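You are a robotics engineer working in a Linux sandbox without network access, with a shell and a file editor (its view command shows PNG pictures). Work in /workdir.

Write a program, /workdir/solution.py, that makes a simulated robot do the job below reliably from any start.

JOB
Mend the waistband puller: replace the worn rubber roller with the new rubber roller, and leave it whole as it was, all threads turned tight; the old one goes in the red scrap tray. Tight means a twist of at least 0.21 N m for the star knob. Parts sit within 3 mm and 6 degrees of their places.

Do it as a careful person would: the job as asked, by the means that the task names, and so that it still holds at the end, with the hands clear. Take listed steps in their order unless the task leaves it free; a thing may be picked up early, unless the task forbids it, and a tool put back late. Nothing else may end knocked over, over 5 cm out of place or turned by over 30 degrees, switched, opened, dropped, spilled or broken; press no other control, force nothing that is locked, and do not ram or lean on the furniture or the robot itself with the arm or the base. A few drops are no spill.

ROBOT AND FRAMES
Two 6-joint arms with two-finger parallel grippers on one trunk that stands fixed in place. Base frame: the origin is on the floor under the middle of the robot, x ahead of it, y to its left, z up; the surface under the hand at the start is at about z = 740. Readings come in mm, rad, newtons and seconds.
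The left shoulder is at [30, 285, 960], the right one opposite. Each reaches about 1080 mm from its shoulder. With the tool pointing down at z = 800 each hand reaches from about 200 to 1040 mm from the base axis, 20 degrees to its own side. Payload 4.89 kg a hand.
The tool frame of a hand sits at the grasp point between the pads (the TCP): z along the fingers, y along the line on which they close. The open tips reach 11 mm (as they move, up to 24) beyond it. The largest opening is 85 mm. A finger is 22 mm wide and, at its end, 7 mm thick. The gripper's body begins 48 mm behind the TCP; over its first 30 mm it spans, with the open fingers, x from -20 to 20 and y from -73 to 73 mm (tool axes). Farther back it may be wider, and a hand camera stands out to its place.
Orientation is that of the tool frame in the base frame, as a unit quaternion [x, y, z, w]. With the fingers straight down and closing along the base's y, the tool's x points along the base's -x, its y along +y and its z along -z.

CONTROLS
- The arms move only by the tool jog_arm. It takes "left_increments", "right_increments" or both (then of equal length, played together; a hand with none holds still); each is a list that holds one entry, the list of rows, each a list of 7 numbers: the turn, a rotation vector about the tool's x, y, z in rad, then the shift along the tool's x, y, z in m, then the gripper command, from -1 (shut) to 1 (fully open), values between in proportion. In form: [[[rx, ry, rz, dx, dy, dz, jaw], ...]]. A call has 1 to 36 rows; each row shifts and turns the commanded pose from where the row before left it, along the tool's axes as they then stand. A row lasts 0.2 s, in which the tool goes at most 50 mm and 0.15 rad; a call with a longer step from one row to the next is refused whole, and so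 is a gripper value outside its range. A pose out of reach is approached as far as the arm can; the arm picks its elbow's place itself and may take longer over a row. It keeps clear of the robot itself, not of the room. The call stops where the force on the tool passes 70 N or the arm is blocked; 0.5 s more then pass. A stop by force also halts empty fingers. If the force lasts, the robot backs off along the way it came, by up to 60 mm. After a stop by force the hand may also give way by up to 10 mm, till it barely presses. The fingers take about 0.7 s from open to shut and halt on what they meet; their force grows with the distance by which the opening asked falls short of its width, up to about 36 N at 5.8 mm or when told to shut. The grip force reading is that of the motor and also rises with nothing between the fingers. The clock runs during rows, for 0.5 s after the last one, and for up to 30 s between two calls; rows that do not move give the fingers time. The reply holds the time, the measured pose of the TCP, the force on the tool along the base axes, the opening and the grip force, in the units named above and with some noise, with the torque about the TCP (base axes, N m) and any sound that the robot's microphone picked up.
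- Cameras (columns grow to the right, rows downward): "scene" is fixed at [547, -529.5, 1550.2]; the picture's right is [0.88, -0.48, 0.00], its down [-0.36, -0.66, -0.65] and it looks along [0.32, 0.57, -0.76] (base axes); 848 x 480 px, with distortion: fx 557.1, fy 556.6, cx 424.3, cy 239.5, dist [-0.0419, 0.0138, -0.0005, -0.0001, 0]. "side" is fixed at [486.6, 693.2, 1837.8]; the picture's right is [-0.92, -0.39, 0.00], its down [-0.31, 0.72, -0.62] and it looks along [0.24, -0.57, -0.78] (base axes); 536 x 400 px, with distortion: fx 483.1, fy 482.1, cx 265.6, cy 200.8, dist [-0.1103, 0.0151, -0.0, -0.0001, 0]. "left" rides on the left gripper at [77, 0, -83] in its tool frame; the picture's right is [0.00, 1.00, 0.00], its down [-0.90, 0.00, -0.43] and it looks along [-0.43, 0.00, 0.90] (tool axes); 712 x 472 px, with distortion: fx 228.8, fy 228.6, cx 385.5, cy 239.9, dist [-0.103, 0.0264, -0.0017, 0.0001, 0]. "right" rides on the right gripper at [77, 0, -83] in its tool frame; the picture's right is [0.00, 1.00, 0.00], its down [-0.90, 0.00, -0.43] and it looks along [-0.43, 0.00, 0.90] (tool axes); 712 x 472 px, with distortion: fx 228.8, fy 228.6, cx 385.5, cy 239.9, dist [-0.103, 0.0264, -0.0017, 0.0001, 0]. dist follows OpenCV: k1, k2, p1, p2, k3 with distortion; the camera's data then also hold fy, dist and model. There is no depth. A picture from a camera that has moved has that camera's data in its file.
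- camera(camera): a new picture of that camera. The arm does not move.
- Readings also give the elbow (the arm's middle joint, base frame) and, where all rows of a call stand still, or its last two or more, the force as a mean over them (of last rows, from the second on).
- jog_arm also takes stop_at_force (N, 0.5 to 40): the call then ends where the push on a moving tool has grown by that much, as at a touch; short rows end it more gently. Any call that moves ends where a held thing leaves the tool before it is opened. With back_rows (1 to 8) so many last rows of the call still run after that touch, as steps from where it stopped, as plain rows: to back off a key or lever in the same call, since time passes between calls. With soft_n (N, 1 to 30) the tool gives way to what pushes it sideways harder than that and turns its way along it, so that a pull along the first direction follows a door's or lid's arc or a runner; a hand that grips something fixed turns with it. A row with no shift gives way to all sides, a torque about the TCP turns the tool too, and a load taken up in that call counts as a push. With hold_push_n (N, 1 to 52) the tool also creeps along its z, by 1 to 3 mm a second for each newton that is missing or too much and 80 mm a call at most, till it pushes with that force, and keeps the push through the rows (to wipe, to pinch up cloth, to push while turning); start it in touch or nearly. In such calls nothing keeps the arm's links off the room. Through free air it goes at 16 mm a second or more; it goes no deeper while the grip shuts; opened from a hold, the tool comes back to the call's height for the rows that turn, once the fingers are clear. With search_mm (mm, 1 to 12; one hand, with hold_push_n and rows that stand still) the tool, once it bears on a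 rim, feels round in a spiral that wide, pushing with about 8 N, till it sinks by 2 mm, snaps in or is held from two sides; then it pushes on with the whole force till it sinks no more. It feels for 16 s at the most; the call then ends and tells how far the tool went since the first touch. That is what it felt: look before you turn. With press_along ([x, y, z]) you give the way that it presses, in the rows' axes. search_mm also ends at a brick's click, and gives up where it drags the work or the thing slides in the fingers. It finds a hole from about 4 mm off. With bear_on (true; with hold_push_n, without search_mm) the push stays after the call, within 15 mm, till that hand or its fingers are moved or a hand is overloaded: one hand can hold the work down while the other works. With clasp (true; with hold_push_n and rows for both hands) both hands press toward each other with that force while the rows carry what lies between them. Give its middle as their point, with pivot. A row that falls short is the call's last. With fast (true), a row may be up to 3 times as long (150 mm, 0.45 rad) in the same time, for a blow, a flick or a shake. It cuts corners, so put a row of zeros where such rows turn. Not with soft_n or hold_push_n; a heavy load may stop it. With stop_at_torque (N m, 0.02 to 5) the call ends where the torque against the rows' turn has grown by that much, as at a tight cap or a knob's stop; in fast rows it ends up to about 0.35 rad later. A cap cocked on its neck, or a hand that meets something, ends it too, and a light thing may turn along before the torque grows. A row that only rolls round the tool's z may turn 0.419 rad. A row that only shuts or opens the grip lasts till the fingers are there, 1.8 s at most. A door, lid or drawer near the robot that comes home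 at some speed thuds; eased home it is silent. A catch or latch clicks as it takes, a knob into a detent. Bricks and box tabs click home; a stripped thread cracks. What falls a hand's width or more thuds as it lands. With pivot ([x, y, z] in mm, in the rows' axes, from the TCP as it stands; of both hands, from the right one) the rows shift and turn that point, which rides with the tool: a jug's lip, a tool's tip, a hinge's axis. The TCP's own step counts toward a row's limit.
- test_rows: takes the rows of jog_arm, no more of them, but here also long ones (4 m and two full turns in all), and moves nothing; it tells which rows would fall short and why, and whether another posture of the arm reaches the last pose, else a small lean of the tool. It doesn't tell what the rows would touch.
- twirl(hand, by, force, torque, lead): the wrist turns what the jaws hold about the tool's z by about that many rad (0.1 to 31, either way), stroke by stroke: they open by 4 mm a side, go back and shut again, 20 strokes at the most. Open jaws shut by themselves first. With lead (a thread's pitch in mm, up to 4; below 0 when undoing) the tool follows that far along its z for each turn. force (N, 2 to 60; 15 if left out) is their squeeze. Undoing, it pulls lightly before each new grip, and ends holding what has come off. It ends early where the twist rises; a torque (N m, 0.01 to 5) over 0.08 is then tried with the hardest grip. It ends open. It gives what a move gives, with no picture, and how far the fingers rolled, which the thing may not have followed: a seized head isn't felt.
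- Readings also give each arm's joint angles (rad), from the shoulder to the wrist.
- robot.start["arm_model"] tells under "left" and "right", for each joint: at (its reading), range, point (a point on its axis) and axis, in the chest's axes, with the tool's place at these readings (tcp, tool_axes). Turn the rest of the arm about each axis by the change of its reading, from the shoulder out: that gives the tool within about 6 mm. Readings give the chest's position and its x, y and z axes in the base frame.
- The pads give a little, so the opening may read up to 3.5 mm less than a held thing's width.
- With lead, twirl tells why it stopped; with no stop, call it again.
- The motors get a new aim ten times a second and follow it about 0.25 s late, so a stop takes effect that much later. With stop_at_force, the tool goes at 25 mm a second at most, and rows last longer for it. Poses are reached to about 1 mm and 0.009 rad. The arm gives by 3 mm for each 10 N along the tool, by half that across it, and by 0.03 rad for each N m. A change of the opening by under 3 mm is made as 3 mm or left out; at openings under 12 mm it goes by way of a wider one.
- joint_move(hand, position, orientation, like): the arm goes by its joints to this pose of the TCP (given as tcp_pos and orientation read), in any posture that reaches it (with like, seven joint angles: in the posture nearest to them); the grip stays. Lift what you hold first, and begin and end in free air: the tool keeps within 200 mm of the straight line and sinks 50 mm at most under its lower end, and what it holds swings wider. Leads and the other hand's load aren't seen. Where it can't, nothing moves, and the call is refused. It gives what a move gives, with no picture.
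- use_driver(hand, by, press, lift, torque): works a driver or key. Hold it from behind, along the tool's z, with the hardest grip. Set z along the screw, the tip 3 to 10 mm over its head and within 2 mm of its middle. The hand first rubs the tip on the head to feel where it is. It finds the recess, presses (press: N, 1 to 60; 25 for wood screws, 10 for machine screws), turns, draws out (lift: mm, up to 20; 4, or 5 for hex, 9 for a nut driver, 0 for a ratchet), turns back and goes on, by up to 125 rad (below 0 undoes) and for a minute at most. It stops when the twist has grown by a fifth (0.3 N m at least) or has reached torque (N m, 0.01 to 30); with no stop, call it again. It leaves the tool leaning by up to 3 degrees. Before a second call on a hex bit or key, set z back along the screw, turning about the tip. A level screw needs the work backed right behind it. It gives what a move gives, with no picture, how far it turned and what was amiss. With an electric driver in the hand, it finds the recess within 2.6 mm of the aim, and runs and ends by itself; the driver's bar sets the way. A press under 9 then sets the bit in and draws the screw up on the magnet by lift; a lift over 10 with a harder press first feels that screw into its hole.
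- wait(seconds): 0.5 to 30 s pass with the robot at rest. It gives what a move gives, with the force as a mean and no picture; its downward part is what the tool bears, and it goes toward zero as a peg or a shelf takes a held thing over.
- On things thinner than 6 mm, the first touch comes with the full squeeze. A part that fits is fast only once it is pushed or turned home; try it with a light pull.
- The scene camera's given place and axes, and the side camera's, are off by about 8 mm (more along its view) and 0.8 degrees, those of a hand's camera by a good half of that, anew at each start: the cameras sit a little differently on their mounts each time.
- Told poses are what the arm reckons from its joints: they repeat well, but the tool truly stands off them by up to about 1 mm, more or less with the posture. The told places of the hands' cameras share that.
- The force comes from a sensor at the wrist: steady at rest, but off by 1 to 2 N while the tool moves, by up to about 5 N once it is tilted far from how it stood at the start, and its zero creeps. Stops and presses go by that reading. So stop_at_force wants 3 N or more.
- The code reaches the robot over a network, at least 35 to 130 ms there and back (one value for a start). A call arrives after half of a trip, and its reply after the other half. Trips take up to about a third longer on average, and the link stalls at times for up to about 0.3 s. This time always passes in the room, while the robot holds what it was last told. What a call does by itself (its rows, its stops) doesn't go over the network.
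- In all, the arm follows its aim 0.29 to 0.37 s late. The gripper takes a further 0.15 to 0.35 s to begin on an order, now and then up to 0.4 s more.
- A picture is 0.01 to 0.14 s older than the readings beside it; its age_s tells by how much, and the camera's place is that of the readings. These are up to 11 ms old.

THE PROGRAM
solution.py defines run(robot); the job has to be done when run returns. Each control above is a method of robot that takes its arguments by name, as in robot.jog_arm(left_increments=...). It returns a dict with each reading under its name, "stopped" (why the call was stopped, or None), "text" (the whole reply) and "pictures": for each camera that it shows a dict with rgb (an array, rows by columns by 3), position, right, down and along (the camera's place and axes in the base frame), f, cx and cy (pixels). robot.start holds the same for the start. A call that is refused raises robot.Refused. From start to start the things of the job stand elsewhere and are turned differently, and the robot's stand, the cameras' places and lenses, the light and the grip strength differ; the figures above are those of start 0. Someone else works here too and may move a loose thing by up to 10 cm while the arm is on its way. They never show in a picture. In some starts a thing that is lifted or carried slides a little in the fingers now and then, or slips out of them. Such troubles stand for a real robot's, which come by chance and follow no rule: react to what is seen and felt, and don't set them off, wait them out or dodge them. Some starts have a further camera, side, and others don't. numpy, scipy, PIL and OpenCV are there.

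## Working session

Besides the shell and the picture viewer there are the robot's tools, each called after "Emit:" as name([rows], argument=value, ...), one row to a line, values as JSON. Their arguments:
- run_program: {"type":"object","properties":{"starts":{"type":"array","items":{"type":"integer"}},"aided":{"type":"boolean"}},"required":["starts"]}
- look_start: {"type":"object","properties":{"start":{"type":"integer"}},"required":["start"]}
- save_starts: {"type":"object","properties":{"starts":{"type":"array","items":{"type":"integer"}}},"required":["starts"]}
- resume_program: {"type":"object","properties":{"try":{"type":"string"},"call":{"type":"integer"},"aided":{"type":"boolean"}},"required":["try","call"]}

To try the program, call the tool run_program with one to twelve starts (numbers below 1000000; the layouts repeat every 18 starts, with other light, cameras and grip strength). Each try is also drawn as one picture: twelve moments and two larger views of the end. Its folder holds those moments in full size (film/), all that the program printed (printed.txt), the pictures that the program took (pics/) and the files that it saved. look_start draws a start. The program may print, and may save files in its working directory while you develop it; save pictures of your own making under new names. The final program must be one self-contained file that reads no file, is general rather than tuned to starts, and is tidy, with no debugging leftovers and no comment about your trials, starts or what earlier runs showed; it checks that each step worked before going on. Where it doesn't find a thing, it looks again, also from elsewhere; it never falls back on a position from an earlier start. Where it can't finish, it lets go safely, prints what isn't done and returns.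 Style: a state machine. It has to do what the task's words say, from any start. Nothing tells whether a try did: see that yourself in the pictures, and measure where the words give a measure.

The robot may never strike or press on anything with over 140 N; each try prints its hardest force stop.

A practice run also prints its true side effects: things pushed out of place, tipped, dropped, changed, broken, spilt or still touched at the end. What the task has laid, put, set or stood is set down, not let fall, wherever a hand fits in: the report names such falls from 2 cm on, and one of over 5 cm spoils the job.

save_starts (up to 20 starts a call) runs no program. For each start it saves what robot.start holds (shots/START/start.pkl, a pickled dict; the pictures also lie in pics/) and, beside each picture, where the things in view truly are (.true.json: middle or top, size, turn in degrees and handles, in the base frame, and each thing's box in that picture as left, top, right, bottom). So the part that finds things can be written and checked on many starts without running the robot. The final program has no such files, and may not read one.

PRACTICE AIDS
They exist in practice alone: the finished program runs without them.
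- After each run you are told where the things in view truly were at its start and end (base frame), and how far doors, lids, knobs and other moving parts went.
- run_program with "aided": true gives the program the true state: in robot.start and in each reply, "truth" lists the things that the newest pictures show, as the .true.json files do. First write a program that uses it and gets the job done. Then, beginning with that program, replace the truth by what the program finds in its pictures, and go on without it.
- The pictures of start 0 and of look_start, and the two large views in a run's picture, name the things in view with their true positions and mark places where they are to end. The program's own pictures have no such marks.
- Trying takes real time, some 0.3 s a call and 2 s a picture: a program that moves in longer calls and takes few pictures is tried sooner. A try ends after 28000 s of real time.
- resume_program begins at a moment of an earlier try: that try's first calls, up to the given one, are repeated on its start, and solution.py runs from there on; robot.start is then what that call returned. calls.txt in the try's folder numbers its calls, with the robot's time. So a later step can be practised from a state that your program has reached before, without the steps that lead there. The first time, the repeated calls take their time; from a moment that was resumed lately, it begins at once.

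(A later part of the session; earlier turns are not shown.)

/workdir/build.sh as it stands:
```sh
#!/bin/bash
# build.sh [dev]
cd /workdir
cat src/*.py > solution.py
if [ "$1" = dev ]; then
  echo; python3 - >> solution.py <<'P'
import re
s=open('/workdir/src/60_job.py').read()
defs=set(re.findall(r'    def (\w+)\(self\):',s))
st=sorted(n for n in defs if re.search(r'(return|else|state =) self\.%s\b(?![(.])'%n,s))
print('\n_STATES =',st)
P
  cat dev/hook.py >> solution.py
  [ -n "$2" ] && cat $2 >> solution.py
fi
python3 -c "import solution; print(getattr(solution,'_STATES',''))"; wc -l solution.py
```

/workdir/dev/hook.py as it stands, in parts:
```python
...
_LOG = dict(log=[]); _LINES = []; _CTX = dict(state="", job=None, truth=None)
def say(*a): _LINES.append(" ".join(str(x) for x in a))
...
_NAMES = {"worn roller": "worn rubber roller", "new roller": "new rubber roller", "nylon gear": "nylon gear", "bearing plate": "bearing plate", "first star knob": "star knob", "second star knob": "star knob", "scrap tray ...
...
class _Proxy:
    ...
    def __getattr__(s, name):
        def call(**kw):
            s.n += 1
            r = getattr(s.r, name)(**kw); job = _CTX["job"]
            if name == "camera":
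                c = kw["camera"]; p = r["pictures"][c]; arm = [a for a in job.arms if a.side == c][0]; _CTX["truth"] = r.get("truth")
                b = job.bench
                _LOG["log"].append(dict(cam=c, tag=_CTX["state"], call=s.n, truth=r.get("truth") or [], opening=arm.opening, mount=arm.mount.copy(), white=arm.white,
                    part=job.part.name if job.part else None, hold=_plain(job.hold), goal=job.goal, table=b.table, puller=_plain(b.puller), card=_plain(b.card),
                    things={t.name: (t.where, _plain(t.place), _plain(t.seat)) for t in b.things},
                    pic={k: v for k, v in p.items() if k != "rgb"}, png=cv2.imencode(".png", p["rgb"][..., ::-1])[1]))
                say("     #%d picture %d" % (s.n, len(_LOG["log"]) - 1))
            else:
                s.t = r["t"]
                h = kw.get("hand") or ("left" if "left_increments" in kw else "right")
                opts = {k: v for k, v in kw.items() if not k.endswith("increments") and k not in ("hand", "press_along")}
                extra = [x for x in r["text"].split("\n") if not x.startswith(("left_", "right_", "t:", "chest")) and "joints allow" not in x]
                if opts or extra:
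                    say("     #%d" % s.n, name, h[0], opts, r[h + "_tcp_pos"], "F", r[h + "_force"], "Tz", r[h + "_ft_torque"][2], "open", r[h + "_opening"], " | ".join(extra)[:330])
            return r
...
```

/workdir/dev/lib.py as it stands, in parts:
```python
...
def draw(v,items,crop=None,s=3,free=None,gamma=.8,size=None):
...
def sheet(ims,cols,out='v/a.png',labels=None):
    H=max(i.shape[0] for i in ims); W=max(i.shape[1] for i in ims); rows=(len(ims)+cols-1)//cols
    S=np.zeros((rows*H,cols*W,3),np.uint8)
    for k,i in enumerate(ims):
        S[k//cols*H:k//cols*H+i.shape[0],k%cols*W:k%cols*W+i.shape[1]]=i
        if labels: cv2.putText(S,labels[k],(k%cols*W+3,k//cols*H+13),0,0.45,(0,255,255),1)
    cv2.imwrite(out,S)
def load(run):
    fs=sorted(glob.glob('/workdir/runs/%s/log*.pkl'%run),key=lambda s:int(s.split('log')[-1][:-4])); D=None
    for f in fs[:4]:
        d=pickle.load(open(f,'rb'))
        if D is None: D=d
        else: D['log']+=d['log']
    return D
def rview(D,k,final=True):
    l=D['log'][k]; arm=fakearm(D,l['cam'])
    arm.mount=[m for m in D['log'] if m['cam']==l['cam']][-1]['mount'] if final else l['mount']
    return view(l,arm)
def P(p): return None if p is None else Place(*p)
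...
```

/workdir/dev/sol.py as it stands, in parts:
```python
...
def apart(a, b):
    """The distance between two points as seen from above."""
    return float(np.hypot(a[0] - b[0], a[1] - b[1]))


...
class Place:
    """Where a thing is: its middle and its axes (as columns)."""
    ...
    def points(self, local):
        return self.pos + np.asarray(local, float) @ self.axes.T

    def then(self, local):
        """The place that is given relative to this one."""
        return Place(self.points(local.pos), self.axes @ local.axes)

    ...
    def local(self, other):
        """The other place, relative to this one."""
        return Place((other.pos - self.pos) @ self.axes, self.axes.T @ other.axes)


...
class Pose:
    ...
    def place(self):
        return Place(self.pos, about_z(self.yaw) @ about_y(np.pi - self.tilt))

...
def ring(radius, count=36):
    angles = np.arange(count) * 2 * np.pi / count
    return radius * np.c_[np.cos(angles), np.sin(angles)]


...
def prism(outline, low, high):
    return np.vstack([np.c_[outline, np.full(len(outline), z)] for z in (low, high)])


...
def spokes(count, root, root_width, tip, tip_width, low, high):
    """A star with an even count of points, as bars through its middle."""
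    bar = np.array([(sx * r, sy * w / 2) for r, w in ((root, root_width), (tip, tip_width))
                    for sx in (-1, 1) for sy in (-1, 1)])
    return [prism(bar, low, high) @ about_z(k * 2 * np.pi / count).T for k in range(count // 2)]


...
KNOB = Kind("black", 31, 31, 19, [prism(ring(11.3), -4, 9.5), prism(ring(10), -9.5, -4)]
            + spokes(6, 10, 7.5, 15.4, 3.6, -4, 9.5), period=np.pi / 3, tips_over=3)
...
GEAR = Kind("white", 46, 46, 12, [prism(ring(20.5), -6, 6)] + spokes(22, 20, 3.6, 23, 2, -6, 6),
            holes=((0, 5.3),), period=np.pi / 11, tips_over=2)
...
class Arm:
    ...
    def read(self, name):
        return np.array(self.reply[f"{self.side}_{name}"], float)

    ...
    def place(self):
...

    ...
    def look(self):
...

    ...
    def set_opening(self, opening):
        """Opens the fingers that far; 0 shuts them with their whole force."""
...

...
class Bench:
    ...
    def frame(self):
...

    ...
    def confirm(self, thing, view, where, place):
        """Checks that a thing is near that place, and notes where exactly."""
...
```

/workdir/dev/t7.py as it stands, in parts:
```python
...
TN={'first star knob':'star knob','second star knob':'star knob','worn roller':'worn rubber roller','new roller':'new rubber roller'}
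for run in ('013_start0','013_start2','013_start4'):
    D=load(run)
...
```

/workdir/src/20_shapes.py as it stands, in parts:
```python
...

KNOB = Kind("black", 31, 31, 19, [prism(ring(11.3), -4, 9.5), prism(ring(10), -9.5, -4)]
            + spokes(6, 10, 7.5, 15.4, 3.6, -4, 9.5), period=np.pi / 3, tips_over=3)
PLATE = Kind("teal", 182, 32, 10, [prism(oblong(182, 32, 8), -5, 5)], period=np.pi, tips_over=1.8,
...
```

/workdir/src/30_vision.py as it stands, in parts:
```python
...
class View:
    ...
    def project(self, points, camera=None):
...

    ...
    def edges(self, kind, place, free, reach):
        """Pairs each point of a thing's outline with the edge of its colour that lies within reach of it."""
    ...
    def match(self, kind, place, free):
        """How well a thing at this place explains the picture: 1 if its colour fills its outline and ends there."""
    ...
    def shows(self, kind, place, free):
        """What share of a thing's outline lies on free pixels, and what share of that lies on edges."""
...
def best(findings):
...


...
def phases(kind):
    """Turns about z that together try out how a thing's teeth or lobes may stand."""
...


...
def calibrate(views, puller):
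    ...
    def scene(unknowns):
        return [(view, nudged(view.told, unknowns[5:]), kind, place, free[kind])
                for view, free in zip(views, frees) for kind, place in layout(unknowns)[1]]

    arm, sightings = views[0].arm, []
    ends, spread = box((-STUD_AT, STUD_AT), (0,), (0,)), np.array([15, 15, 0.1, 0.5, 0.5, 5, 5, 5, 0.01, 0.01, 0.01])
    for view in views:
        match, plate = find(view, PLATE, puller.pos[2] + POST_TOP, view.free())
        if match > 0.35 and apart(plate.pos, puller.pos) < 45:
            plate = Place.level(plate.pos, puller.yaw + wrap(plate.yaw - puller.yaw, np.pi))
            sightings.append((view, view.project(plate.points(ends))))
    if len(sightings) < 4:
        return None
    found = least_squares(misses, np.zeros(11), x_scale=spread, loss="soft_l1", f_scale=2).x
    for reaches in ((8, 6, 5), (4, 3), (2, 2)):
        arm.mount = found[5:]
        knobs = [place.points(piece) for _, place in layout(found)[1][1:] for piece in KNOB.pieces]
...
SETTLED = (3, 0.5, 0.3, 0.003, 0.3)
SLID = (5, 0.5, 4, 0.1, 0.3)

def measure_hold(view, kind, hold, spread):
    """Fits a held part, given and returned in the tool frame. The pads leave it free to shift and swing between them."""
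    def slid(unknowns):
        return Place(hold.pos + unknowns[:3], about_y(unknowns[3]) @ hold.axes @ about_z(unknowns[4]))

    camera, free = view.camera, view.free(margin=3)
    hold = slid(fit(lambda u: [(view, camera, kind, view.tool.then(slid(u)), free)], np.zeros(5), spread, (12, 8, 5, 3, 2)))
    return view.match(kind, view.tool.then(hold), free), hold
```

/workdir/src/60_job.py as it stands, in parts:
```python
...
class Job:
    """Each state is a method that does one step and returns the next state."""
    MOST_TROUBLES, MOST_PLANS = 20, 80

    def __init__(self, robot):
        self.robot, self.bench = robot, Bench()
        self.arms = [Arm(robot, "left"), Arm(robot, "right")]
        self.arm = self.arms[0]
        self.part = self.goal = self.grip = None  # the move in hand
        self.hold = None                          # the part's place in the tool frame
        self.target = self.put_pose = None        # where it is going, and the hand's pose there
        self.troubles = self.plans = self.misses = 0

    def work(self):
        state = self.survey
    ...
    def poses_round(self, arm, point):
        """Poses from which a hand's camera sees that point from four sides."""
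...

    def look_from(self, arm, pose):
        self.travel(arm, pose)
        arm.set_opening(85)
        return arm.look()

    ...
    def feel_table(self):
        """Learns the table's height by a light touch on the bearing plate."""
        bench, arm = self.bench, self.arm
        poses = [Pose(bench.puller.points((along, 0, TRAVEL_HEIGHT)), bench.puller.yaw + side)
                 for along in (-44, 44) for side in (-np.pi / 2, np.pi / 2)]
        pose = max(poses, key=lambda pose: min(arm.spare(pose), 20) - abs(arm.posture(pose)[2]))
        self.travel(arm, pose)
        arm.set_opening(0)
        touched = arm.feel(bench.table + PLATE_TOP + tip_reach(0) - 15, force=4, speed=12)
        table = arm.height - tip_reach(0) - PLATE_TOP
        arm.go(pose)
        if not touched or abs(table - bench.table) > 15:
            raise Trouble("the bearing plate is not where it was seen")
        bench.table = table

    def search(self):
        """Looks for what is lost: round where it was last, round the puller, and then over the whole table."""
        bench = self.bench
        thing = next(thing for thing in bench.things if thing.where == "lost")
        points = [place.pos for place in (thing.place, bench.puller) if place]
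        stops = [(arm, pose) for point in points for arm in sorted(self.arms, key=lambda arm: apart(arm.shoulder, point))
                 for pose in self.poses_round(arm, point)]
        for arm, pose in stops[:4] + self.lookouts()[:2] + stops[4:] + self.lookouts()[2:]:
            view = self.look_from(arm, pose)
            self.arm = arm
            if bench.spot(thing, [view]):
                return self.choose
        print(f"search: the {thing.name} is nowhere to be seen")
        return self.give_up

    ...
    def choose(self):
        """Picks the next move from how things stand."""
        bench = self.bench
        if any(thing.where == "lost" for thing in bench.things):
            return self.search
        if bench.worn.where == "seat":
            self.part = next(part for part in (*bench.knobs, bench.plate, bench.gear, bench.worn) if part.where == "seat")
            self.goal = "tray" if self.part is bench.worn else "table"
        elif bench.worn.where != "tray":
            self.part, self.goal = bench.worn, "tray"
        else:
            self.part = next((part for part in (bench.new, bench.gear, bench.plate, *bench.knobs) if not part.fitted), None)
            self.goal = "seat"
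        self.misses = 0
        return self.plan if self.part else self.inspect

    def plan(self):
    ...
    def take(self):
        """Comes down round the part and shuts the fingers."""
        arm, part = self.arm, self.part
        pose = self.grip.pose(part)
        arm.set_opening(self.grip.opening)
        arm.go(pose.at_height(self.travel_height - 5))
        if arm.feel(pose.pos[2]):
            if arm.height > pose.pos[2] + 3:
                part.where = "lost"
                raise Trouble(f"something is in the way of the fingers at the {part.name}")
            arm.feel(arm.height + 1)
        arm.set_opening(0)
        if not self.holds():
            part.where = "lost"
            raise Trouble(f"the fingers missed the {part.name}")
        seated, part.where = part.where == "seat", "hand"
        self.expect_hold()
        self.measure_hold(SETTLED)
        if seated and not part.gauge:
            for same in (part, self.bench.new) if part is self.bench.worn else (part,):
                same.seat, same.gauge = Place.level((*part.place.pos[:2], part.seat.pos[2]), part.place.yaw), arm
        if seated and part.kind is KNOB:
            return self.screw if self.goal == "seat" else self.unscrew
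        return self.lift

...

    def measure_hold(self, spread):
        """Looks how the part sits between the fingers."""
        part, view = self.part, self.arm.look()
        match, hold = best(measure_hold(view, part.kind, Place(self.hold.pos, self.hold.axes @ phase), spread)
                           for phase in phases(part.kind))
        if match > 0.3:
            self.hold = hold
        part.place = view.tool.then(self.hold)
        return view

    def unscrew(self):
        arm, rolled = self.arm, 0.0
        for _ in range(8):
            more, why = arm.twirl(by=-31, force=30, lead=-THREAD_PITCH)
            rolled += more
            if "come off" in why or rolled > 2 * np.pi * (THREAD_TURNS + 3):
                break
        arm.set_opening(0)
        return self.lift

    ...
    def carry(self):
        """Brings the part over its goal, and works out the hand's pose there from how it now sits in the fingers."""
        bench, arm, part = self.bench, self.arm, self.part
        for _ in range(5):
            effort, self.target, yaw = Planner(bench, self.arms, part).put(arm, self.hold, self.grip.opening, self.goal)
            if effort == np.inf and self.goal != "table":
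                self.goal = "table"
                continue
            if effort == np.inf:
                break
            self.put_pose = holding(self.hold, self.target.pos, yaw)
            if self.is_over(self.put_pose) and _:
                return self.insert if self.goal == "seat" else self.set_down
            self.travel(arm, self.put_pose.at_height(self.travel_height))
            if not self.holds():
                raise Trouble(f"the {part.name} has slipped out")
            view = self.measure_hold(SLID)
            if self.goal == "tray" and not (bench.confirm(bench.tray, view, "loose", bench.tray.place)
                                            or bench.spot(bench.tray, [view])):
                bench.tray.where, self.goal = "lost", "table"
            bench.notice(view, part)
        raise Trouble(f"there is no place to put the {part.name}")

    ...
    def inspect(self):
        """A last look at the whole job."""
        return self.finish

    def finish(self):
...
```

```bash
cd /workdir && sed -i 's/if match > 0.35 and apart(plate.pos, puller.pos) < 45:/if match > 0.2 and apart(plate.pos, puller.pos) < 45:/' src/30_vision.py && cat > dev/t10.py <<'E'
from lib import *
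from scipy.optimize import minimize
S=[];G=[]
for run,ks,gs in (('013_start0',(11,12,15),()),('013_start2',(11,12,15,16),(23,24)),('013_start4',(11,12,16,17),(25,26))):
    D=load(run)
    for k in ks:
        v=rview(D,k); h=P(D['log'][k]['hold']); m,h=best(measure_hold(v,KNOB,Place(h.pos,h.axes@ph),SETTLED) for ph in phases(KNOB)); S.append((v,h,v.free(margin=3)))
    for k in gs:
        v=rview(D,k); h=P(D['log'][k]['hold']); m,h=best(measure_hold(v,GEAR,Place(h.pos,h.axes@ph),SETTLED) for ph in phases(GEAR)); G.append((v,h,v.free(margin=3)))
def knob(p):
    core,hub,low,rw,tip,tw=p
    return replace(KNOB,pieces=[prism(ring(core),low,9.5),prism(ring(hub),-9.5,low)]+spokes(6,10,rw,tip,tw,low,9.5))
def cost(p,S=S,mk=knob):
    kind=mk(p); e=[]
    for v,h,free in S:
        pl=v.tool.then(h); a,n,t=v.edges(kind,pl,free,3); m=np.sum((v.project(pl.points(a))-t)*n,1); e.append(np.mean(np.minimum(abs(m),2)))
    return np.mean(e)
p=np.array([11.3,7.5,-4,7.5,15.4,3.6]); print(cost([11.3,10,-4,7.5,15.4,3.6]),cost(p))
for it in range(3):
    S[:]=[(v,measure_hold(v,knob(p),h,SETTLED)[1],f) for v,h,f in S]
    p=minimize(cost,p,method='Nelder-Mead',options=dict(maxfev=120,initial_simplex=np.vstack([p,p+np.eye(6)*.6]))).x; print(p,cost(p))
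for v,h,f in S:
    m,g=measure_hold(v,knob(p),h,SLID); print(h.pos,g.pos,'%.1f'%np.degrees(v.tool.then(g).lean),'%.2f %.2f'%(v.shows(knob(p),v.tool.then(h),f)[1],v.shows(knob(p),v.tool.then(g),f)[1]))
ims=[draw(v,[(GEAR,v.tool.then(h))],'auto',5,f,size=500) for v,h,f in G]+[draw(v,[(knob(p),v.tool.then(h))],'auto',5,f,size=500) for v,h,f in (S[1],S[4])]
sheet(ims,3)
E
time python3 dev/t10.py
```

```text
0.5484738205584586 0.40417234598950585
[11.44  7.16 -3.74  8.44 15.38  3.74] 0.31133688900761197
[11.49  7.4  -3.58  8.45 15.36  3.75] 0.28323527680933175
[11.55  7.62 -3.45  8.56 15.43  3.76] 0.2685088801439259
[ 0.21 -0.03 17.59] [ 0.98 -0.09 16.64] 4.6 0.92 0.93
[-0.15 -0.04 17.81] [-0.23 -0.11 18.  ] 1.9 0.96 0.98
[ 0.82 -0.04 17.67] [ 1.05 -0.06 17.46] 0.5 0.89 0.87
[-0.18  0.1  17.19] [ 0.09  0.13 16.88] 0.0 0.96 0.97
[ 0.47 -0.01 17.78] [-0.07 -0.04 18.52] 0.2 0.97 0.98
[-0.55  0.36 18.01] [-0.82  0.41 18.43] 2.3 0.84 0.84
[ 0.43  0.29 18.23] [-0.16  0.29 19.13] 1.0 0.99 0.99
[ 0.43  0.23 17.14] [ 1.05  0.23 16.42] 1.4 0.98 0.98
[ 0.29  0.11 17.72] [-0.18  0.14 18.48] 1.2 0.98 0.96
[ 1.04  0.14 17.1 ] [ 0.96  0.13 17.24] 0.8 0.97 0.98
[ 0.64  0.18 17.56] [ 0.1   0.18 18.36] 0.8 0.98 0.97
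real	0m9.186s
user	0m9.020s
sys	0m0.370s
```

View /workdir/v/a.png

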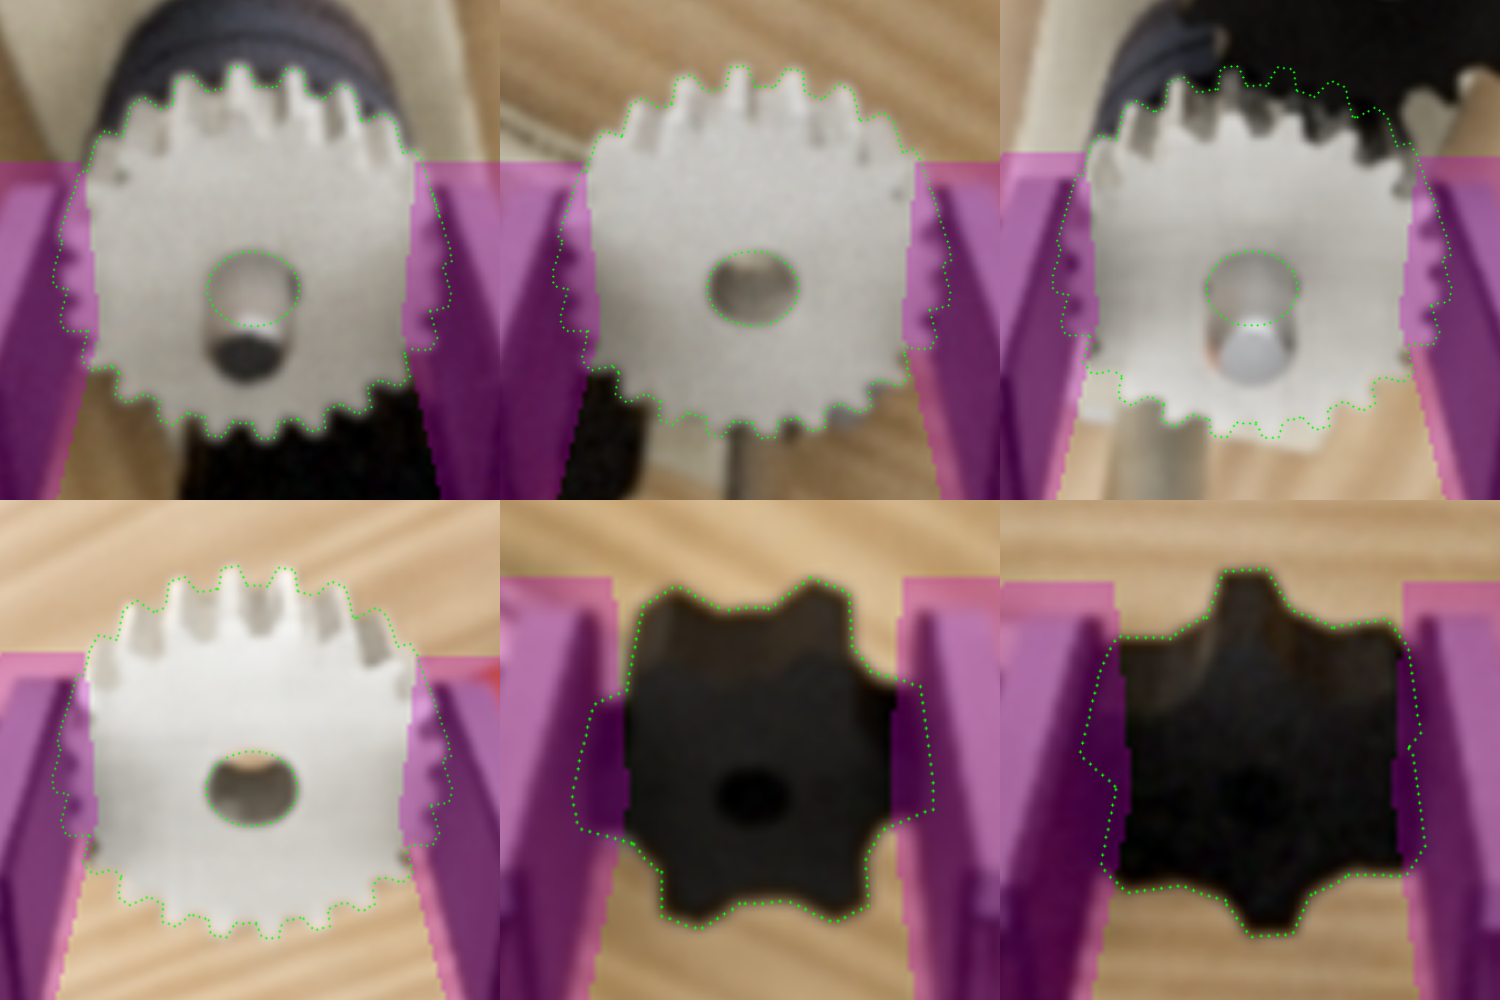

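```bash
cd /workdir && python3 - <<'E'
import re
def sub(f,a,b):
    s=open(f).read(); assert s.count(a)==1,(f,a,s.count(a)); open(f,'w').write(s.replace(a,b))
sub('src/20_shapes.py','''[prism(ring(11.3), -4, 9.5), prism(ring(10), -9.5, -4)]
            + spokes(6, 10, 7.5, 15.4, 3.6, -4, 9.5)''','''[prism(ring(11.5), -3.5, 9.5), prism(ring(7.5), -9.5, -3.5)]
            + spokes(6, 10, 8.5, 15.4, 3.75, -3.5, 9.5)''')
sub('src/30_vision.py','''def measure_hold(view, kind, hold, spread):
    """Fits a held part, given and returned in the tool frame. The pads leave it free to shift and swing between them."""
''','''def fit_hold(view, kind, hold, spread):
    """Fits a held part, which the pads leave free to shift and swing between them.

    Its place is given and returned in the tool frame, after the share of its outline that lies on edges.
    """
''')
sub('src/30_vision.py','''    return view.match(kind, view.tool.then(hold), free), hold
''','''    return view.shows(kind, view.tool.then(hold), free)[1], hold
''')
J='src/60_job.py'
s=open(J).read()
a=s.index('    def measure_hold(self, spread):'); b=s.index('    def unscrew(self):')
s=s[:a]+'''    def measure_hold(self, spread, gain):
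        """Looks how the part sits between the fingers. A new fit has to be better than the old one by gain."""
        part, view = self.part, self.arm.look()
        _, before = view.shows(part.kind, view.tool.then(self.hold), view.free(margin=3))
        after, hold = best(fit_hold(view, part.kind, Place(self.hold.pos, self.hold.axes @ phase), spread)
                           for phase in phases(part.kind))
        if after > max(before + gain, 0.5):
            self.hold = hold
        part.place = view.tool.then(self.hold)
        return view

'''+s[b:]
s=s.replace('self.measure_hold(SETTLED)','self.measure_hold(SETTLED, gain=-0.1)').replace('self.measure_hold(SLID)','self.measure_hold(SLID, gain=0.2)')
s=s.replace('''        arm.set_opening(0)
        return self.lift
''','''        arm.set_opening(0)
        self.measure_hold(SETTLED, gain=-0.1)
        return self.lift
''')
s=s.replace('''        """A last look at the whole job."""
        return self.finish
''','''        """A last look at the scrap tray, which has been out of sight for a while."""
        bench = self.bench
        view = self.look_from(*self.stops_round(bench.tray.place)[0])
        for thing in (bench.tray, bench.worn):
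            if not bench.confirm(thing, view, thing.where, thing.place):
                thing.where = "lost"
        self.inspected = True
        return self.choose
''')
s=s.replace('''        return self.plan if self.part else self.inspect
''','''        return self.plan if self.part else self.finish if self.inspected else self.inspect
''')
s=s.replace('''        points = [place.pos for place in (thing.place, bench.puller) if place]
        stops = [(arm, pose) for point in points for arm in sorted(self.arms, key=lambda arm: apart(arm.shoulder, point))
                 for pose in self.poses_round(arm, point)]
''','''        stops = [stop for place in (thing.place, bench.puller) if place for stop in self.stops_round(place)]
''')
s=s.replace('''    def look_from(self, arm, pose):
''','''    def stops_round(self, place):
        """Arms and poses to look at that place from, the nearer arm first."""
        arms = sorted(self.arms, key=lambda arm: apart(arm.shoulder, place.pos))
        return [(arm, pose) for arm in arms for pose in self.poses_round(arm, place.pos)]

    def look_from(self, arm, pose):
''')
s=s.replace('''        self.troubles = self.plans = self.misses = 0
''','''        self.troubles = self.plans = self.misses = 0
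        self.inspected = False
''').replace('MOST_TROUBLES, MOST_PLANS = 20, 80','MOST_TROUBLES, MOST_PLANS = 20, 50')
open(J,'w').write(s)
sub('dev/hook.py','''            s.n += 1
''','''            s.n += 1
            if s.t > 2700 or len(_LOG["log"]) > 190: raise RuntimeError("practice cap")
''')
open('dev/hook.py','a').write('''
_fit_hold = fit_hold
def fit_hold(view, kind, hold, spread):
    r = _fit_hold(view, kind, hold, spread); _CTX.setdefault("h", []).append(r); return r
_measure = Job.measure_hold
def _m(self, spread, gain):
    _CTX["h"] = []; old = self.hold; view = _measure(self, spread, gain); s, h = best(_CTX["h"])
    T = [t for t in _CTX["truth"] or [] if t["name"] == _NAMES[self.part.name]]
    T = min(T, key=lambda t: apart(t["centre"], view.tool.pos)) if T else None
    say("     hold", old.pos, "%.2f" % view.shows(self.part.kind, view.tool.then(old), view.free(margin=3))[1], "fit", h.pos, "lean %.1f" % np.degrees(view.tool.then(h).lean), "%.2f" % s, "kept" if self.hold is old else "TAKEN",
        "true", T and (view.tool.local(Place(np.array(T["centre"]), np.eye(3))).pos, T["tilt"]))
    return view
Job.measure_hold = _m
''')
E
sed -i 's/measure_hold(v,/fit_hold(v,/' dev/t7.py dev/t10.py; rm -rf runs/013_start[24]/pics runs/013_start[24]/log[4-9].pkl runs/013_start[24]/log1?.pkl; ./build.sh dev; df -h /workdir | tail -1
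```

```text
['approach', 'carry', 'choose', 'finish', 'gauge', 'give_up', 'insert', 'inspect', 'lift', 'plan', 'recover', 'release', 'screw', 'search', 'set_down', 'survey', 'take', 'test_tight', 'unscrew', 'verify']
1514 solution.py
/dev/vda        252G  2.2G   79G   3% /
```

Emit:
run_program(starts=[0,1,3,5,7,8,9,10], aided=true)

```text
start 0: the program ran to its end; ended at 1937 s after 542 calls; force stops 0; side effects: none; picture: runs/014_start0/film.png
truly, at the start (base frame, mm): new rubber roller middle [847.0, -292.0, 758.0], turned 43.0 degrees; nylon gear middle [870.0, -123.0, 806.0], turned -90.0 degrees; bearing plate middle [870.0, -100.0, 818.0], turned -90.0 degrees; star knob middle [870.0, -23.0, 832.0], turned -90.0 degrees; star knob middle [870.0, -177.0, 832.0], turned -90.0 degrees; worn rubber roller middle [870.0, -123.0, 782.0], turned -90.0 degrees; red scrap tray top [860.0, 213.0, 744.0], turned -105.0 degrees
truly, at the end (base frame, mm): new rubber roller middle [870.0, -123.0, 782.0], turned 133.0 degrees; nylon gear middle [869.0, -124.0, 806.0], turned -90.0 degrees; bearing plate middle [869.0, -100.0, 818.0], turned -90.0 degrees; star knob middle [870.0, -23.0, 832.0], turned -99.0 degrees; star knob middle [870.0, -177.0, 832.0], turned -124.0 degrees; worn rubber roller middle [854.0, 190.0, 762.0], turned -150.0 degrees; red scrap tray top [860.0, 213.0, 744.0], turned -105.0 degrees
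test_tight: the first star knob bears only 0.01 N m
test_tight: the first star knob bears only 0.11 N m
test_tight: the second star knob bears only 0.13 N m
test_tight: the second star knob bears only 0.12 N m
test_tight: the second star knob bears only 0.03 N m
test_tight: the second star knob bears only 0.06 N m
test_tight: the second star knob bears only 0.07 N m
test_tight: the second star knob bears only 0.05 N m
test_tight: the second star knob bears only 0.17 N m
test_tight: the second star knob bears only 0.13 N m
test_tight: the second star knob bears only 0.00 N m
test_tight: the second star knob bears only 0.02 N m
test_tight: the second star knob bears only 0.18 N m
test_tight: the second star knob bears only 0.02 N m
test_tight: the second star knob bears only 0.11 N m
test_tight: the second star knob bears only 0.15 N m
Done: the new roller is in, both knobs are tight, and the worn roller is in the scrap tray.

start 1: the program ran to its end; ended at 375 s after 73 calls; force stops 0; side effects: none; picture: runs/014_start1/film.png
truly, at the start (base frame, mm): new rubber roller middle [919.0, -241.0, 758.0], turned -71.0 degrees; nylon gear middle [870.0, -123.0, 806.0], turned -90.0 degrees; bearing plate middle [870.0, -100.0, 818.0], turned -90.0 degrees; star knob middle [870.0, -23.0, 832.0], turned -90.0 degrees; star knob middle [870.0, -177.0, 832.0], turned -90.0 degrees; worn rubber roller middle [870.0, -123.0, 782.0], turned -90.0 degrees; red scrap tray top [844.0, 148.0, 744.0], turned -112.0 degrees
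truly, at the end (base frame, mm): new rubber roller middle [919.0, -241.0, 758.0], turned -71.0 degrees; nylon gear middle [870.0, -123.0, 806.0], turned -90.0 degrees; bearing plate middle [870.0, -100.0, 818.0], turned -90.0 degrees; star knob middle [760.0, -20.0, 749.0], turned -75.0 degrees; star knob middle [870.0, -177.0, 832.0], turned -90.0 degrees; worn rubber roller middle [870.0, -123.0, 782.0], turned -90.0 degrees; red scrap tray top [844.0, 148.0, 744.0], turned -112.0 degrees
carry: there is no place to put the first star knob
carry: there is no place to put the first star knob
carry: there is no place to put the first star knob
carry: there is no place to put the first star knob
carry: there is no place to put the first star knob
carry: there is no place to put the first star knob
carry: there is no place to put the first star knob
carry: there is no place to put the first star knob
carry: there is no place to put the first star knob
carry: there is no place to put the first star knob
carry: there is no place to put the first star knob
carry: there is no place to put the first star knob
carry: there is no place to put the first star knob
carry: there is no place to put the first star knob
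carry: there is no place to put the first star knob
carry: there is no place to put the first star knob
carry: there is no place to put the first star knob
carry: there is no place to put the first star knob
carry: there is no place to put the first star knob
carry: there is no place to put the first star knob
carry: there is no place to put the first star knob
Not done: put the worn roller in the scrap tray, fit the new roller, fit the nylon gear, fit the bearing plate, fit the first star knob, fit the second star knob

start 3: the program ran to its end; ended at 1611 s after 362 calls; force stops 0; side effects: none; picture: runs/014_start3/film.png
truly, at the start (base frame, mm): new rubber roller middle [940.0, -20.0, 758.0], turned 136.0 degrees; nylon gear middle [870.0, 77.0, 806.0], turned -90.0 degrees; bearing plate middle [870.0, 100.0, 818.0], turned -90.0 degrees; star knob middle [870.0, 177.0, 832.0], turned -90.0 degrees; star knob middle [870.0, 23.0, 832.0], turned -90.0 degrees; worn rubber roller middle [870.0, 77.0, 782.0], turned -90.0 degrees; red scrap tray top [841.0, 352.0, 744.0], turned -70.0 degrees; red scrap tray middle [841.0, 352.0, 755.0], turned -70.0 degrees
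truly, at the end (base frame, mm): new rubber roller middle [869.0, 77.0, 782.0], turned -172.0 degrees; nylon gear middle [870.0, 77.0, 806.0], turned -90.0 degrees; bearing plate middle [869.0, 99.0, 818.0], turned -90.0 degrees; star knob middle [870.0, 177.0, 832.0], turned -97.0 degrees; star knob middle [870.0, 23.0, 832.0], turned -109.0 degrees; worn rubber roller middle [840.0, 350.0, 762.0], turned 0.0 degrees; red scrap tray top [841.0, 352.0, 744.0], turned -70.0 degrees; red scrap tray middle [841.0, 352.0, 755.0], turned -70.0 degrees
insert: the new roller did not go home on its pin
test_tight: the first star knob bears only 0.10 N m
test_tight: the first star knob bears only 0.04 N m
test_tight: the first star knob bears only 0.15 N m
test_tight: the first star knob bears only 0.11 N m
test_tight: the second star knob bears only 0.04 N m
Done: the new roller is in, both knobs are tight, and the worn roller is in the scrap tray.

start 5: the program ran to its end; ended at 1724 s after 405 calls; force stops 0; side effects: none; picture: runs/014_start5/film.png
truly, at the start (base frame, mm): new rubber roller middle [906.0, -20.0, 758.0], turned 168.0 degrees; nylon gear middle [820.0, -73.0, 806.0], turned -90.0 degrees; bearing plate middle [820.0, -50.0, 818.0], turned -90.0 degrees; star knob middle [820.0, 27.0, 832.0], turned -90.0 degrees; star knob middle [820.0, -127.0, 832.0], turned -90.0 degrees; worn rubber roller middle [820.0, -73.0, 782.0], turned -90.0 degrees; red scrap tray top [935.0, 140.0, 744.0], turned -114.0 degrees
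truly, at the end (base frame, mm): new rubber roller middle [821.0, -73.0, 782.0], turned -113.0 degrees; nylon gear middle [820.0, -74.0, 806.0], turned -74.0 degrees; bearing plate middle [821.0, -50.0, 818.0], turned -90.0 degrees; star knob middle [820.0, 27.0, 832.0], turned -99.0 degrees; star knob middle [820.0, -127.0, 832.0], turned -110.0 degrees; worn rubber roller middle [937.0, 140.0, 762.0], turned 0.0 degrees; red scrap tray top [936.0, 140.0, 744.0], turned -114.0 degrees
test_tight: the first star knob bears only 0.00 N m
test_tight: the first star knob bears only 0.01 N m
test_tight: the first star knob bears only 0.04 N m
test_tight: the second star knob bears only 0.16 N m
test_tight: the second star knob bears only 0.15 N m
test_tight: the second star knob bears only 0.06 N m
test_tight: the second star knob bears only 0.09 N m
Done: the new roller is in, both knobs are tight, and the worn roller is in the scrap tray.

start 7: the program ran to its end; ended at 2420 s after 693 calls; force stops 0; side effects: none; picture: runs/014_start7/film.png
truly, at the start (base frame, mm): new rubber roller middle [766.0, -241.0, 758.0], turned 70.0 degrees; nylon gear middle [870.0, -23.0, 806.0], turned -90.0 degrees; bearing plate middle [870.0, 0.0, 818.0], turned -90.0 degrees; star knob middle [870.0, 77.0, 832.0], turned -90.0 degrees; star knob middle [870.0, -77.0, 832.0], turned -90.0 degrees; worn rubber roller middle [870.0, -23.0, 782.0], turned -90.0 degrees; red scrap tray top [819.0, 234.0, 744.0], turned -61.0 degrees; red scrap tray middle [819.0, 234.0, 755.0], turned -61.0 degrees
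truly, at the end (base frame, mm): new rubber roller middle [766.0, -241.0, 758.0], turned 70.0 degrees; nylon gear middle [678.0, -181.0, 746.0], turned -165.0 degrees; bearing plate middle [660.0, 0.0, 745.0], turned -90.0 degrees; star knob middle [761.0, 60.0, 749.0], turned -105.0 degrees; star knob middle [760.0, -80.0, 749.0], turned -74.0 degrees; worn rubber roller middle [870.0, -23.0, 782.0], turned -90.0 degrees; red scrap tray top [819.0, 234.0, 744.0], turned -61.0 degrees
Traceback (most recent call last):
  File "solution.py", line 1496, in run
    try: job.work()
         ~~~~~~~~^^
  File "solution.py", line 1013, in work
    state = state()
  File "solution.py", line 1465, in g
    try: return f(self)
                ~^^^^^^
  File "solution.py", line 1157, in search
    view = self.look_from(arm, pose)
  File "solution.py", line 1082, in look_from
    self.travel(arm, pose)
    ~~~~~~~~~~~^^^^^^^^^^^
  File "solution.py", line 1048, in travel
    self.travel_alone(arm, pose)
    ~~~~~~~~~~~~~~~~~^^^^^^^^^^^
  File "solution.py", line 1056, in travel_alone
    arm.go(step)
    ~~~~~~^^^^^^
  File "solution.py", line 652, in go
    stopped = self.play(path)
  File "solution.py", line 632, in play
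    self.reply = self.robot.jog_arm(**{f"{self.side}_increments": [chunk]}, **options)
                 ~~~~~~~~~~~~~~~~~~^^^^^^^^^^^^^^^^^^^^^^^^^^^^^^^^^^^^^^^^^^^^^^^^^^^
  File "solution.py", line 1440, in call
    if s.t > 2700 or len(_LOG["log"]) > 190: raise RuntimeError("practice cap")
                                             ^^^^^^^^^^^^^^^^^^^^^^^^^^^^^^^^^^
RuntimeError: practice cap

start 8: the program ran to its end; ended at 2209 s after 568 calls; force stops 0; side effects: none; picture: runs/014_start8/film.png
truly, at the start (base frame, mm): new rubber roller middle [899.0, -174.0, 758.0], turned -97.0 degrees; nylon gear middle [820.0, -173.0, 806.0], turned -90.0 degrees; bearing plate middle [820.0, -150.0, 818.0], turned -90.0 degrees; star knob middle [820.0, -73.0, 832.0], turned -90.0 degrees; star knob middle [820.0, -227.0, 832.0], turned -90.0 degrees; worn rubber roller middle [820.0, -173.0, 782.0], turned -90.0 degrees; red scrap tray top [923.0, 132.0, 744.0], turned -128.0 degrees; red scrap tray middle [923.0, 132.0, 755.0], turned -128.0 degrees
truly, at the end (base frame, mm): new rubber roller middle [899.0, -174.0, 758.0], turned -97.0 degrees; nylon gear middle [722.0, -100.0, 746.0], turned -165.0 degrees; bearing plate middle [621.0, -59.0, 745.0], turned -90.0 degrees; star knob middle [722.0, -19.0, 749.0], turned -76.0 degrees; star knob middle [702.0, -181.0, 749.0], turned -89.0 degrees; worn rubber roller middle [820.0, -173.0, 782.0], turned -90.0 degrees; red scrap tray top [923.0, 132.0, 744.0], turned -128.0 degrees
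plan: there is no way to move the worn roller
Not done: put the worn roller in the scrap tray, fit the new roller, fit the nylon gear, fit the bearing plate, fit the first star knob, fit the second star knob

start 9: the program ran to its end; ended at 1841 s after 487 calls; force stops 0; side effects: none; picture: runs/014_start9/film.png
truly, at the start (base frame, mm): new rubber roller middle [835.0, -265.0, 758.0], turned 54.0 degrees; nylon gear middle [870.0, -123.0, 806.0], turned -90.0 degrees; bearing plate middle [870.0, -100.0, 818.0], turned -90.0 degrees; star knob middle [870.0, -23.0, 832.0], turned -90.0 degrees; star knob middle [870.0, -177.0, 832.0], turned -90.0 degrees; worn rubber roller middle [870.0, -123.0, 782.0], turned -90.0 degrees; red scrap tray top [797.0, 202.0, 744.0], turned -114.0 degrees; red scrap tray middle [797.0, 202.0, 755.0], turned -114.0 degrees
truly, at the end (base frame, mm): new rubber roller middle [869.0, -123.0, 782.0], turned 143.0 degrees; nylon gear middle [869.0, -123.0, 806.0], turned -90.0 degrees; bearing plate middle [871.0, -99.0, 818.0], turned -90.0 degrees; star knob middle [870.0, -23.0, 832.0], turned -102.0 degrees; star knob middle [870.0, -177.0, 832.0], turned -108.0 degrees; worn rubber roller middle [796.0, 202.0, 762.0], turned -150.0 degrees; red scrap tray top [798.0, 203.0, 744.0], turned -114.0 degrees
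test_tight: the first star knob bears only 0.13 N m
test_tight: the first star knob bears only 0.11 N m
test_tight: the first star knob bears only 0.09 N m
test_tight: the first star knob bears only 0.08 N m
test_tight: the first star knob bears only 0.15 N m
test_tight: the first star knob bears only 0.06 N m
test_tight: the first star knob bears only 0.03 N m
test_tight: the first star knob bears only 0.05 N m
test_tight: the first star knob bears only 0.20 N m
test_tight: the second star knob bears only 0.02 N m
test_tight: the second star knob bears only 0.11 N m
test_tight: the second star knob bears only 0.05 N m
Done: the new roller is in, both knobs are tight, and the worn roller is in the scrap tray.

start 10: the program ran to its end; ended at 1838 s after 435 calls; force stops 0; side effects: none; picture: runs/014_start10/film.png
truly, at the start (base frame, mm): new rubber roller middle [810.0, -27.0, 758.0], turned 88.0 degrees; nylon gear middle [870.0, -123.0, 806.0], turned -90.0 degrees; bearing plate middle [870.0, -100.0, 818.0], turned -90.0 degrees; star knob middle [870.0, -23.0, 832.0], turned -90.0 degrees; star knob middle [870.0, -177.0, 832.0], turned -90.0 degrees; worn rubber roller middle [870.0, -123.0, 782.0], turned -90.0 degrees; red scrap tray top [950.0, 149.0, 744.0], turned -114.0 degrees
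truly, at the end (base frame, mm): new rubber roller middle [870.0, -123.0, 782.0], turned 178.0 degrees; nylon gear middle [871.0, -123.0, 806.0], turned -90.0 degrees; bearing plate middle [870.0, -100.0, 818.0], turned -90.0 degrees; star knob middle [870.0, -23.0, 832.0], turned -99.0 degrees; star knob middle [870.0, -177.0, 832.0], turned -108.0 degrees; worn rubber roller middle [951.0, 147.0, 762.0], turned -120.0 degrees; red scrap tray top [950.0, 148.0, 744.0], turned -114.0 degrees
take: something is in the way of the fingers at the worn roller
take: something is in the way of the fingers at the worn roller
test_tight: the first star knob bears only 0.19 N m
test_tight: the first star knob bears only 0.15 N m
test_tight: the second star knob bears only 0.19 N m
test_tight: the second star knob bears only 0.07 N m
test_tight: the second star knob bears only 0.12 N m
test_tight: the second star knob bears only 0.14 N m
Done: the new roller is in, both knobs are tight, and the worn roller is in the scrap tray.
```

```bash
cd /workdir && n=$(grep -n "^SCREW" runs/014_start3/trace.txt | head -1 | cut -d: -f1); sed -n "$((n-12)),$((n+62))p" runs/014_start3/trace.txt | grep -v picture | cut -c1-330
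```

```text
     est hand [761.3 119.6 750. ] yaw 125.7 lean 0.0 hold [ 0.2 -0.2 17.4] true ([761.0, 120.0, 750.0], -74.0, 0)
LIFT t=1002 #229 first star knob -> seat
     #230 jog_arm l {'stop_at_force': 15} [761.1, 119.9, 883.4] F [-0.6, 0.7, 0.4] Tz 0.01 open 30.3 
CARRY t=1009 #230 first star knob -> seat
     hold [ 0.2 -0.2 17.4] 0.99 fit [ 0.3 -0.2 17.3] lean 0.3 0.99 kept true (array([ 1. ,  0. , 18.3]), 0)
     est hand [870.8 176.5 865.9] yaw 109.6 lean 0.3 hold [ 0.2 -0.2 17.4] true ([870.0, 177.0, 865.0], -90.0, 0)
INSERT t=1014 #234 first star knob -> seat
     #236 jog_arm l {'stop_at_force': 6} [870.3, 176.5, 856.4] F [-1.5, 0.5, 1.7] Tz 0.0 open 30.3 stopped in row 5 (left hand): the force on the tool changed by as much as was asked; the commanded pose now lies on the row's line, as far along as the tool got
     hold [ 0.2 -0.2 17.4] 0.97 fit [ 1.1 -0.1 16.4] lean 0.0 0.98 kept true (array([ 0.6,  0.3, 18.8]), 0)
     est hand [870.3 176.3 839.4] yaw 109.7 lean 0.0 hold [ 0.2 -0.2 17.4] true ([870.0, 177.0, 838.0], -90.0, 0)
SCREW t=1018 #237 first star knob -> seat
     #238 twirl l {'by': 31, 'force': 30, 'lead': 1.0, 'torque': 0.32} [870.2, 177.0, 853.9] F [-0.5, 0.3, 0.5] Tz 0.0 open 45.2 fingers rolled: 18.151 | strokes: 7
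     #239 twirl l {'by': 31, 'force': 30, 'lead': 1.0, 'torque': 0.32} [870.1, 176.4, 852.6] F [-0.8, 1.0, 0.8] Tz -0.01 open 45.2 fingers rolled: 15.708 | strokes: 6
     #240 twirl l {'by': 31, 'force': 30, 'lead': 1.0, 'torque': 0.32} [870.4, 176.6, 851.5] F [-1.2, 0.7, 0.6] Tz -0.01 open 45.2 fingers rolled: 3.526 | strokes: 4 | stopped: the twist at the wrist rose to the torque asked for
TEST_TIGHT t=1191 #240 first star knob -> seat
     #242 jog_arm l {'stop_at_torque': 0.32} [870.4, 176.6, 851.4] F [-1.2, -0.2, 0.5] Tz -0.24 open 30.3 stopped in row 4 (left hand): the torque grew by the amount asked; the commanded pose is now the measured one
  TROUBLE the first star knob bears only 0.10 N m
RECOVER t=1194 #242 first star knob -> seat
     #243 jog_arm l {'stop_at_force': 15} [870.4, 176.6, 851.4] F [-1.8, -0.6, 0.3] Tz -0.2 open 30.3 stopped in row 4 (left hand): the force on the tool changed by as much as was asked; the commanded pose now lies on the row's line, as far along as the tool got
     #244 jog_arm l {'stop_at_force': 4} [870.3, 176.6, 851.3] F [-1.1, 0.3, 0.3] Tz -0.05 open 30.3 stopped in row 3 (left hand): the force on the tool changed by as much as was asked; the commanded pose now lies on the row's line, as far along as the tool got
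     #246 jog_arm l {'stop_at_force': 15} [870.4, 176.5, 882.3] F [-0.9, 0.8, 0.1] Tz 0.0 open 49.3 
CHOOSE t=1201 #246 first star knob -> seat
SEARCH t=1201 #246 first star knob -> seat
     confirm first star knob seat True match 0.98
     spot first star knob True seat (array([870.1, 176.9, 833.2]), 'lean 0') match 0.98
     est seat [870.1 176.9 833.2] yaw 163.3 lean 0.0 hold None true ([870.0, 177.0, 832.0], -96.0, 0)
CHOOSE t=1207 #251 first star knob -> seat
PLAN t=1207 #251 first star knob -> seat
     grip left yaw -15 tilt 0.00 open 49 goal seat cpu 0.0
APPROACH t=1207 #251 first star knob -> seat
     confirm first star knob seat True match 0.97
     est seat [870.3 176.7 833.2] yaw 163.5 lean 0.0 hold None true ([870.0, 177.0, 832.0], -96.0, 0)
TAKE t=1209 #253 first star knob -> seat
     #256 jog_arm l {'stop_at_force': 5.0} [870.3, 176.6, 850.2] F [-1.1, 0.9, 0.8] Tz 0.03 open 49.3 
     hold [ 0.1  0.  17.1] 0.91 fit [ 0.5 -0.2 17.1] lean 0.3 0.97 TAKEN true (array([ 0.7,  0.1, 18.5]), 0)
     est hand [870.1 176.6 833.4] yaw 163.6 lean 0.3 hold [ 0.5 -0.2 17.1] true ([870.0, 177.0, 832.0], -96.0, 0)
SCREW t=1217 #258 first star knob -> seat
     #259 twirl l {'by': 31, 'force': 30, 'lead': 1.0, 'torque': 0.32} [870.2, 176.5, 850.4] F [-0.7, 0.4, 0.4] Tz 0.03 open 45.9 fingers rolled: 0.0 | strokes: 2 | stopped: the twist at the wrist rose to the torque asked for
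TEST_TIGHT t=1231 #259 first star knob -> seat
     #261 jog_arm l {'stop_at_torque': 0.32} [870.1, 176.5, 850.4] F [-1.9, 0.4, 0.9] Tz -0.14 open 29.9 stopped in row 4 (left hand): the torque grew by the amount asked; the commanded pose is now the measured one
  TROUBLE the first star knob bears only 0.04 N m
RECOVER t=1234 #261 first star knob -> seat
     #262 jog_arm l {'stop_at_force': 15} [870.2, 176.5, 850.4] F [-2.0, -0.2, 0.2] Tz -0.18 open 29.9 stopped in row 4 (left hand): the force on the tool changed by as much as was asked; the commanded pose now lies on the row's line, as far along as the tool got
     #263 jog_arm l {'stop_at_force': 4} [870.1, 176.5, 850.4] F [-0.2, 0.9, 0.5] Tz 0.0 open 29.9 stopped in row 3 (left hand): the force on the tool changed by as much as was asked; the commanded pose now lies on the row's line, as far along as the tool got
     #265 jog_arm l {'stop_at_force': 15} [870.1, 176.4, 883.0] F [-1.2, 0.8, 0.4] Tz 0.01 open 49.3 
CHOOSE t=1241 #265 first star knob -> seat
SEARCH t=1241 #265 first star knob -> seat
     confirm first star knob seat True match 0.96
     spot first star knob True seat (array([870.2, 176.6, 833.2]), 'lean 0') match 0.96
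     est seat [870.2 176.6 833.2] yaw 103.9 lean 0.0 hold None true ([870.0, 177.0, 832.0], -96.0, 0)
CHOOSE t=1244 #268 first star knob -> seat
PLAN t=1244 #268 first star knob -> seat
     grip left yaw -15 tilt 0.00 open 49 goal seat cpu 0.1
APPROACH t=1244 #268 first star knob -> seat
     confirm first star knob seat True match 0.97
     est seat [870.1 176.7 833.2] yaw 103.5 lean 0.0 hold None true ([870.0, 177.0, 832.0], -96.0, 0)
TAKE t=1246 #270 first star knob -> seat
     #273 jog_arm l {'stop_at_force': 5.0} [870.2, 177.2, 850.3] F [-0.9, 0.4, 0.6] Tz 0.01 open 49.3 
     hold [ 0.   0.  17.3] 0.96 fit [ 0.1 -0.2 17.3] lean 0.4 0.96 TAKEN true (array([ 0.1,  0.4, 18.6]), 0)
     est hand [869.9 176.4 833.3] yaw 163.6 lean 0.4 hold [ 0.1 -0.2 17.3] true ([870.0, 177.0, 832.0], -96.0, 0)
SCREW t=1254 #275 first star knob -> seat
     #276 twirl l {'by': 31, 'force': 30, 'lead': 1.0, 'torque': 0.32} [870.2, 176.5, 850.6] F [-0.3, 0.5, 0.3] Tz 0.01 open 45.9 fingers rolled: 0.0 | strokes: 2 | stopped: the twist at the wrist rose to the torque asked for
TEST_TIGHT t=1267 #276 first star knob -> seat
     #278 jog_arm l {'stop_at_torque': 0.32} [870.1, 176.5, 850.6] F [-0.5, 1.7, 1.0] Tz -0.04 open 30.3 stopped in row 4 (left hand): the torque grew by the amount asked; the commanded pose is now the measured one
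  TROUBLE the first star knob bears only 0.15 N m
RECOVER t=1270 #278 first star knob -> seat
     #279 jog_arm l {'stop_at_force': 15} [870.1, 176.5, 850.7] F [-0.5, 1.6, 1.0] Tz 0.08 open 29.9 stopped in row 4 (left hand): the force on the tool changed by as much as was asked; the commanded pose now lies on the row's line, as far along as the tool got
```

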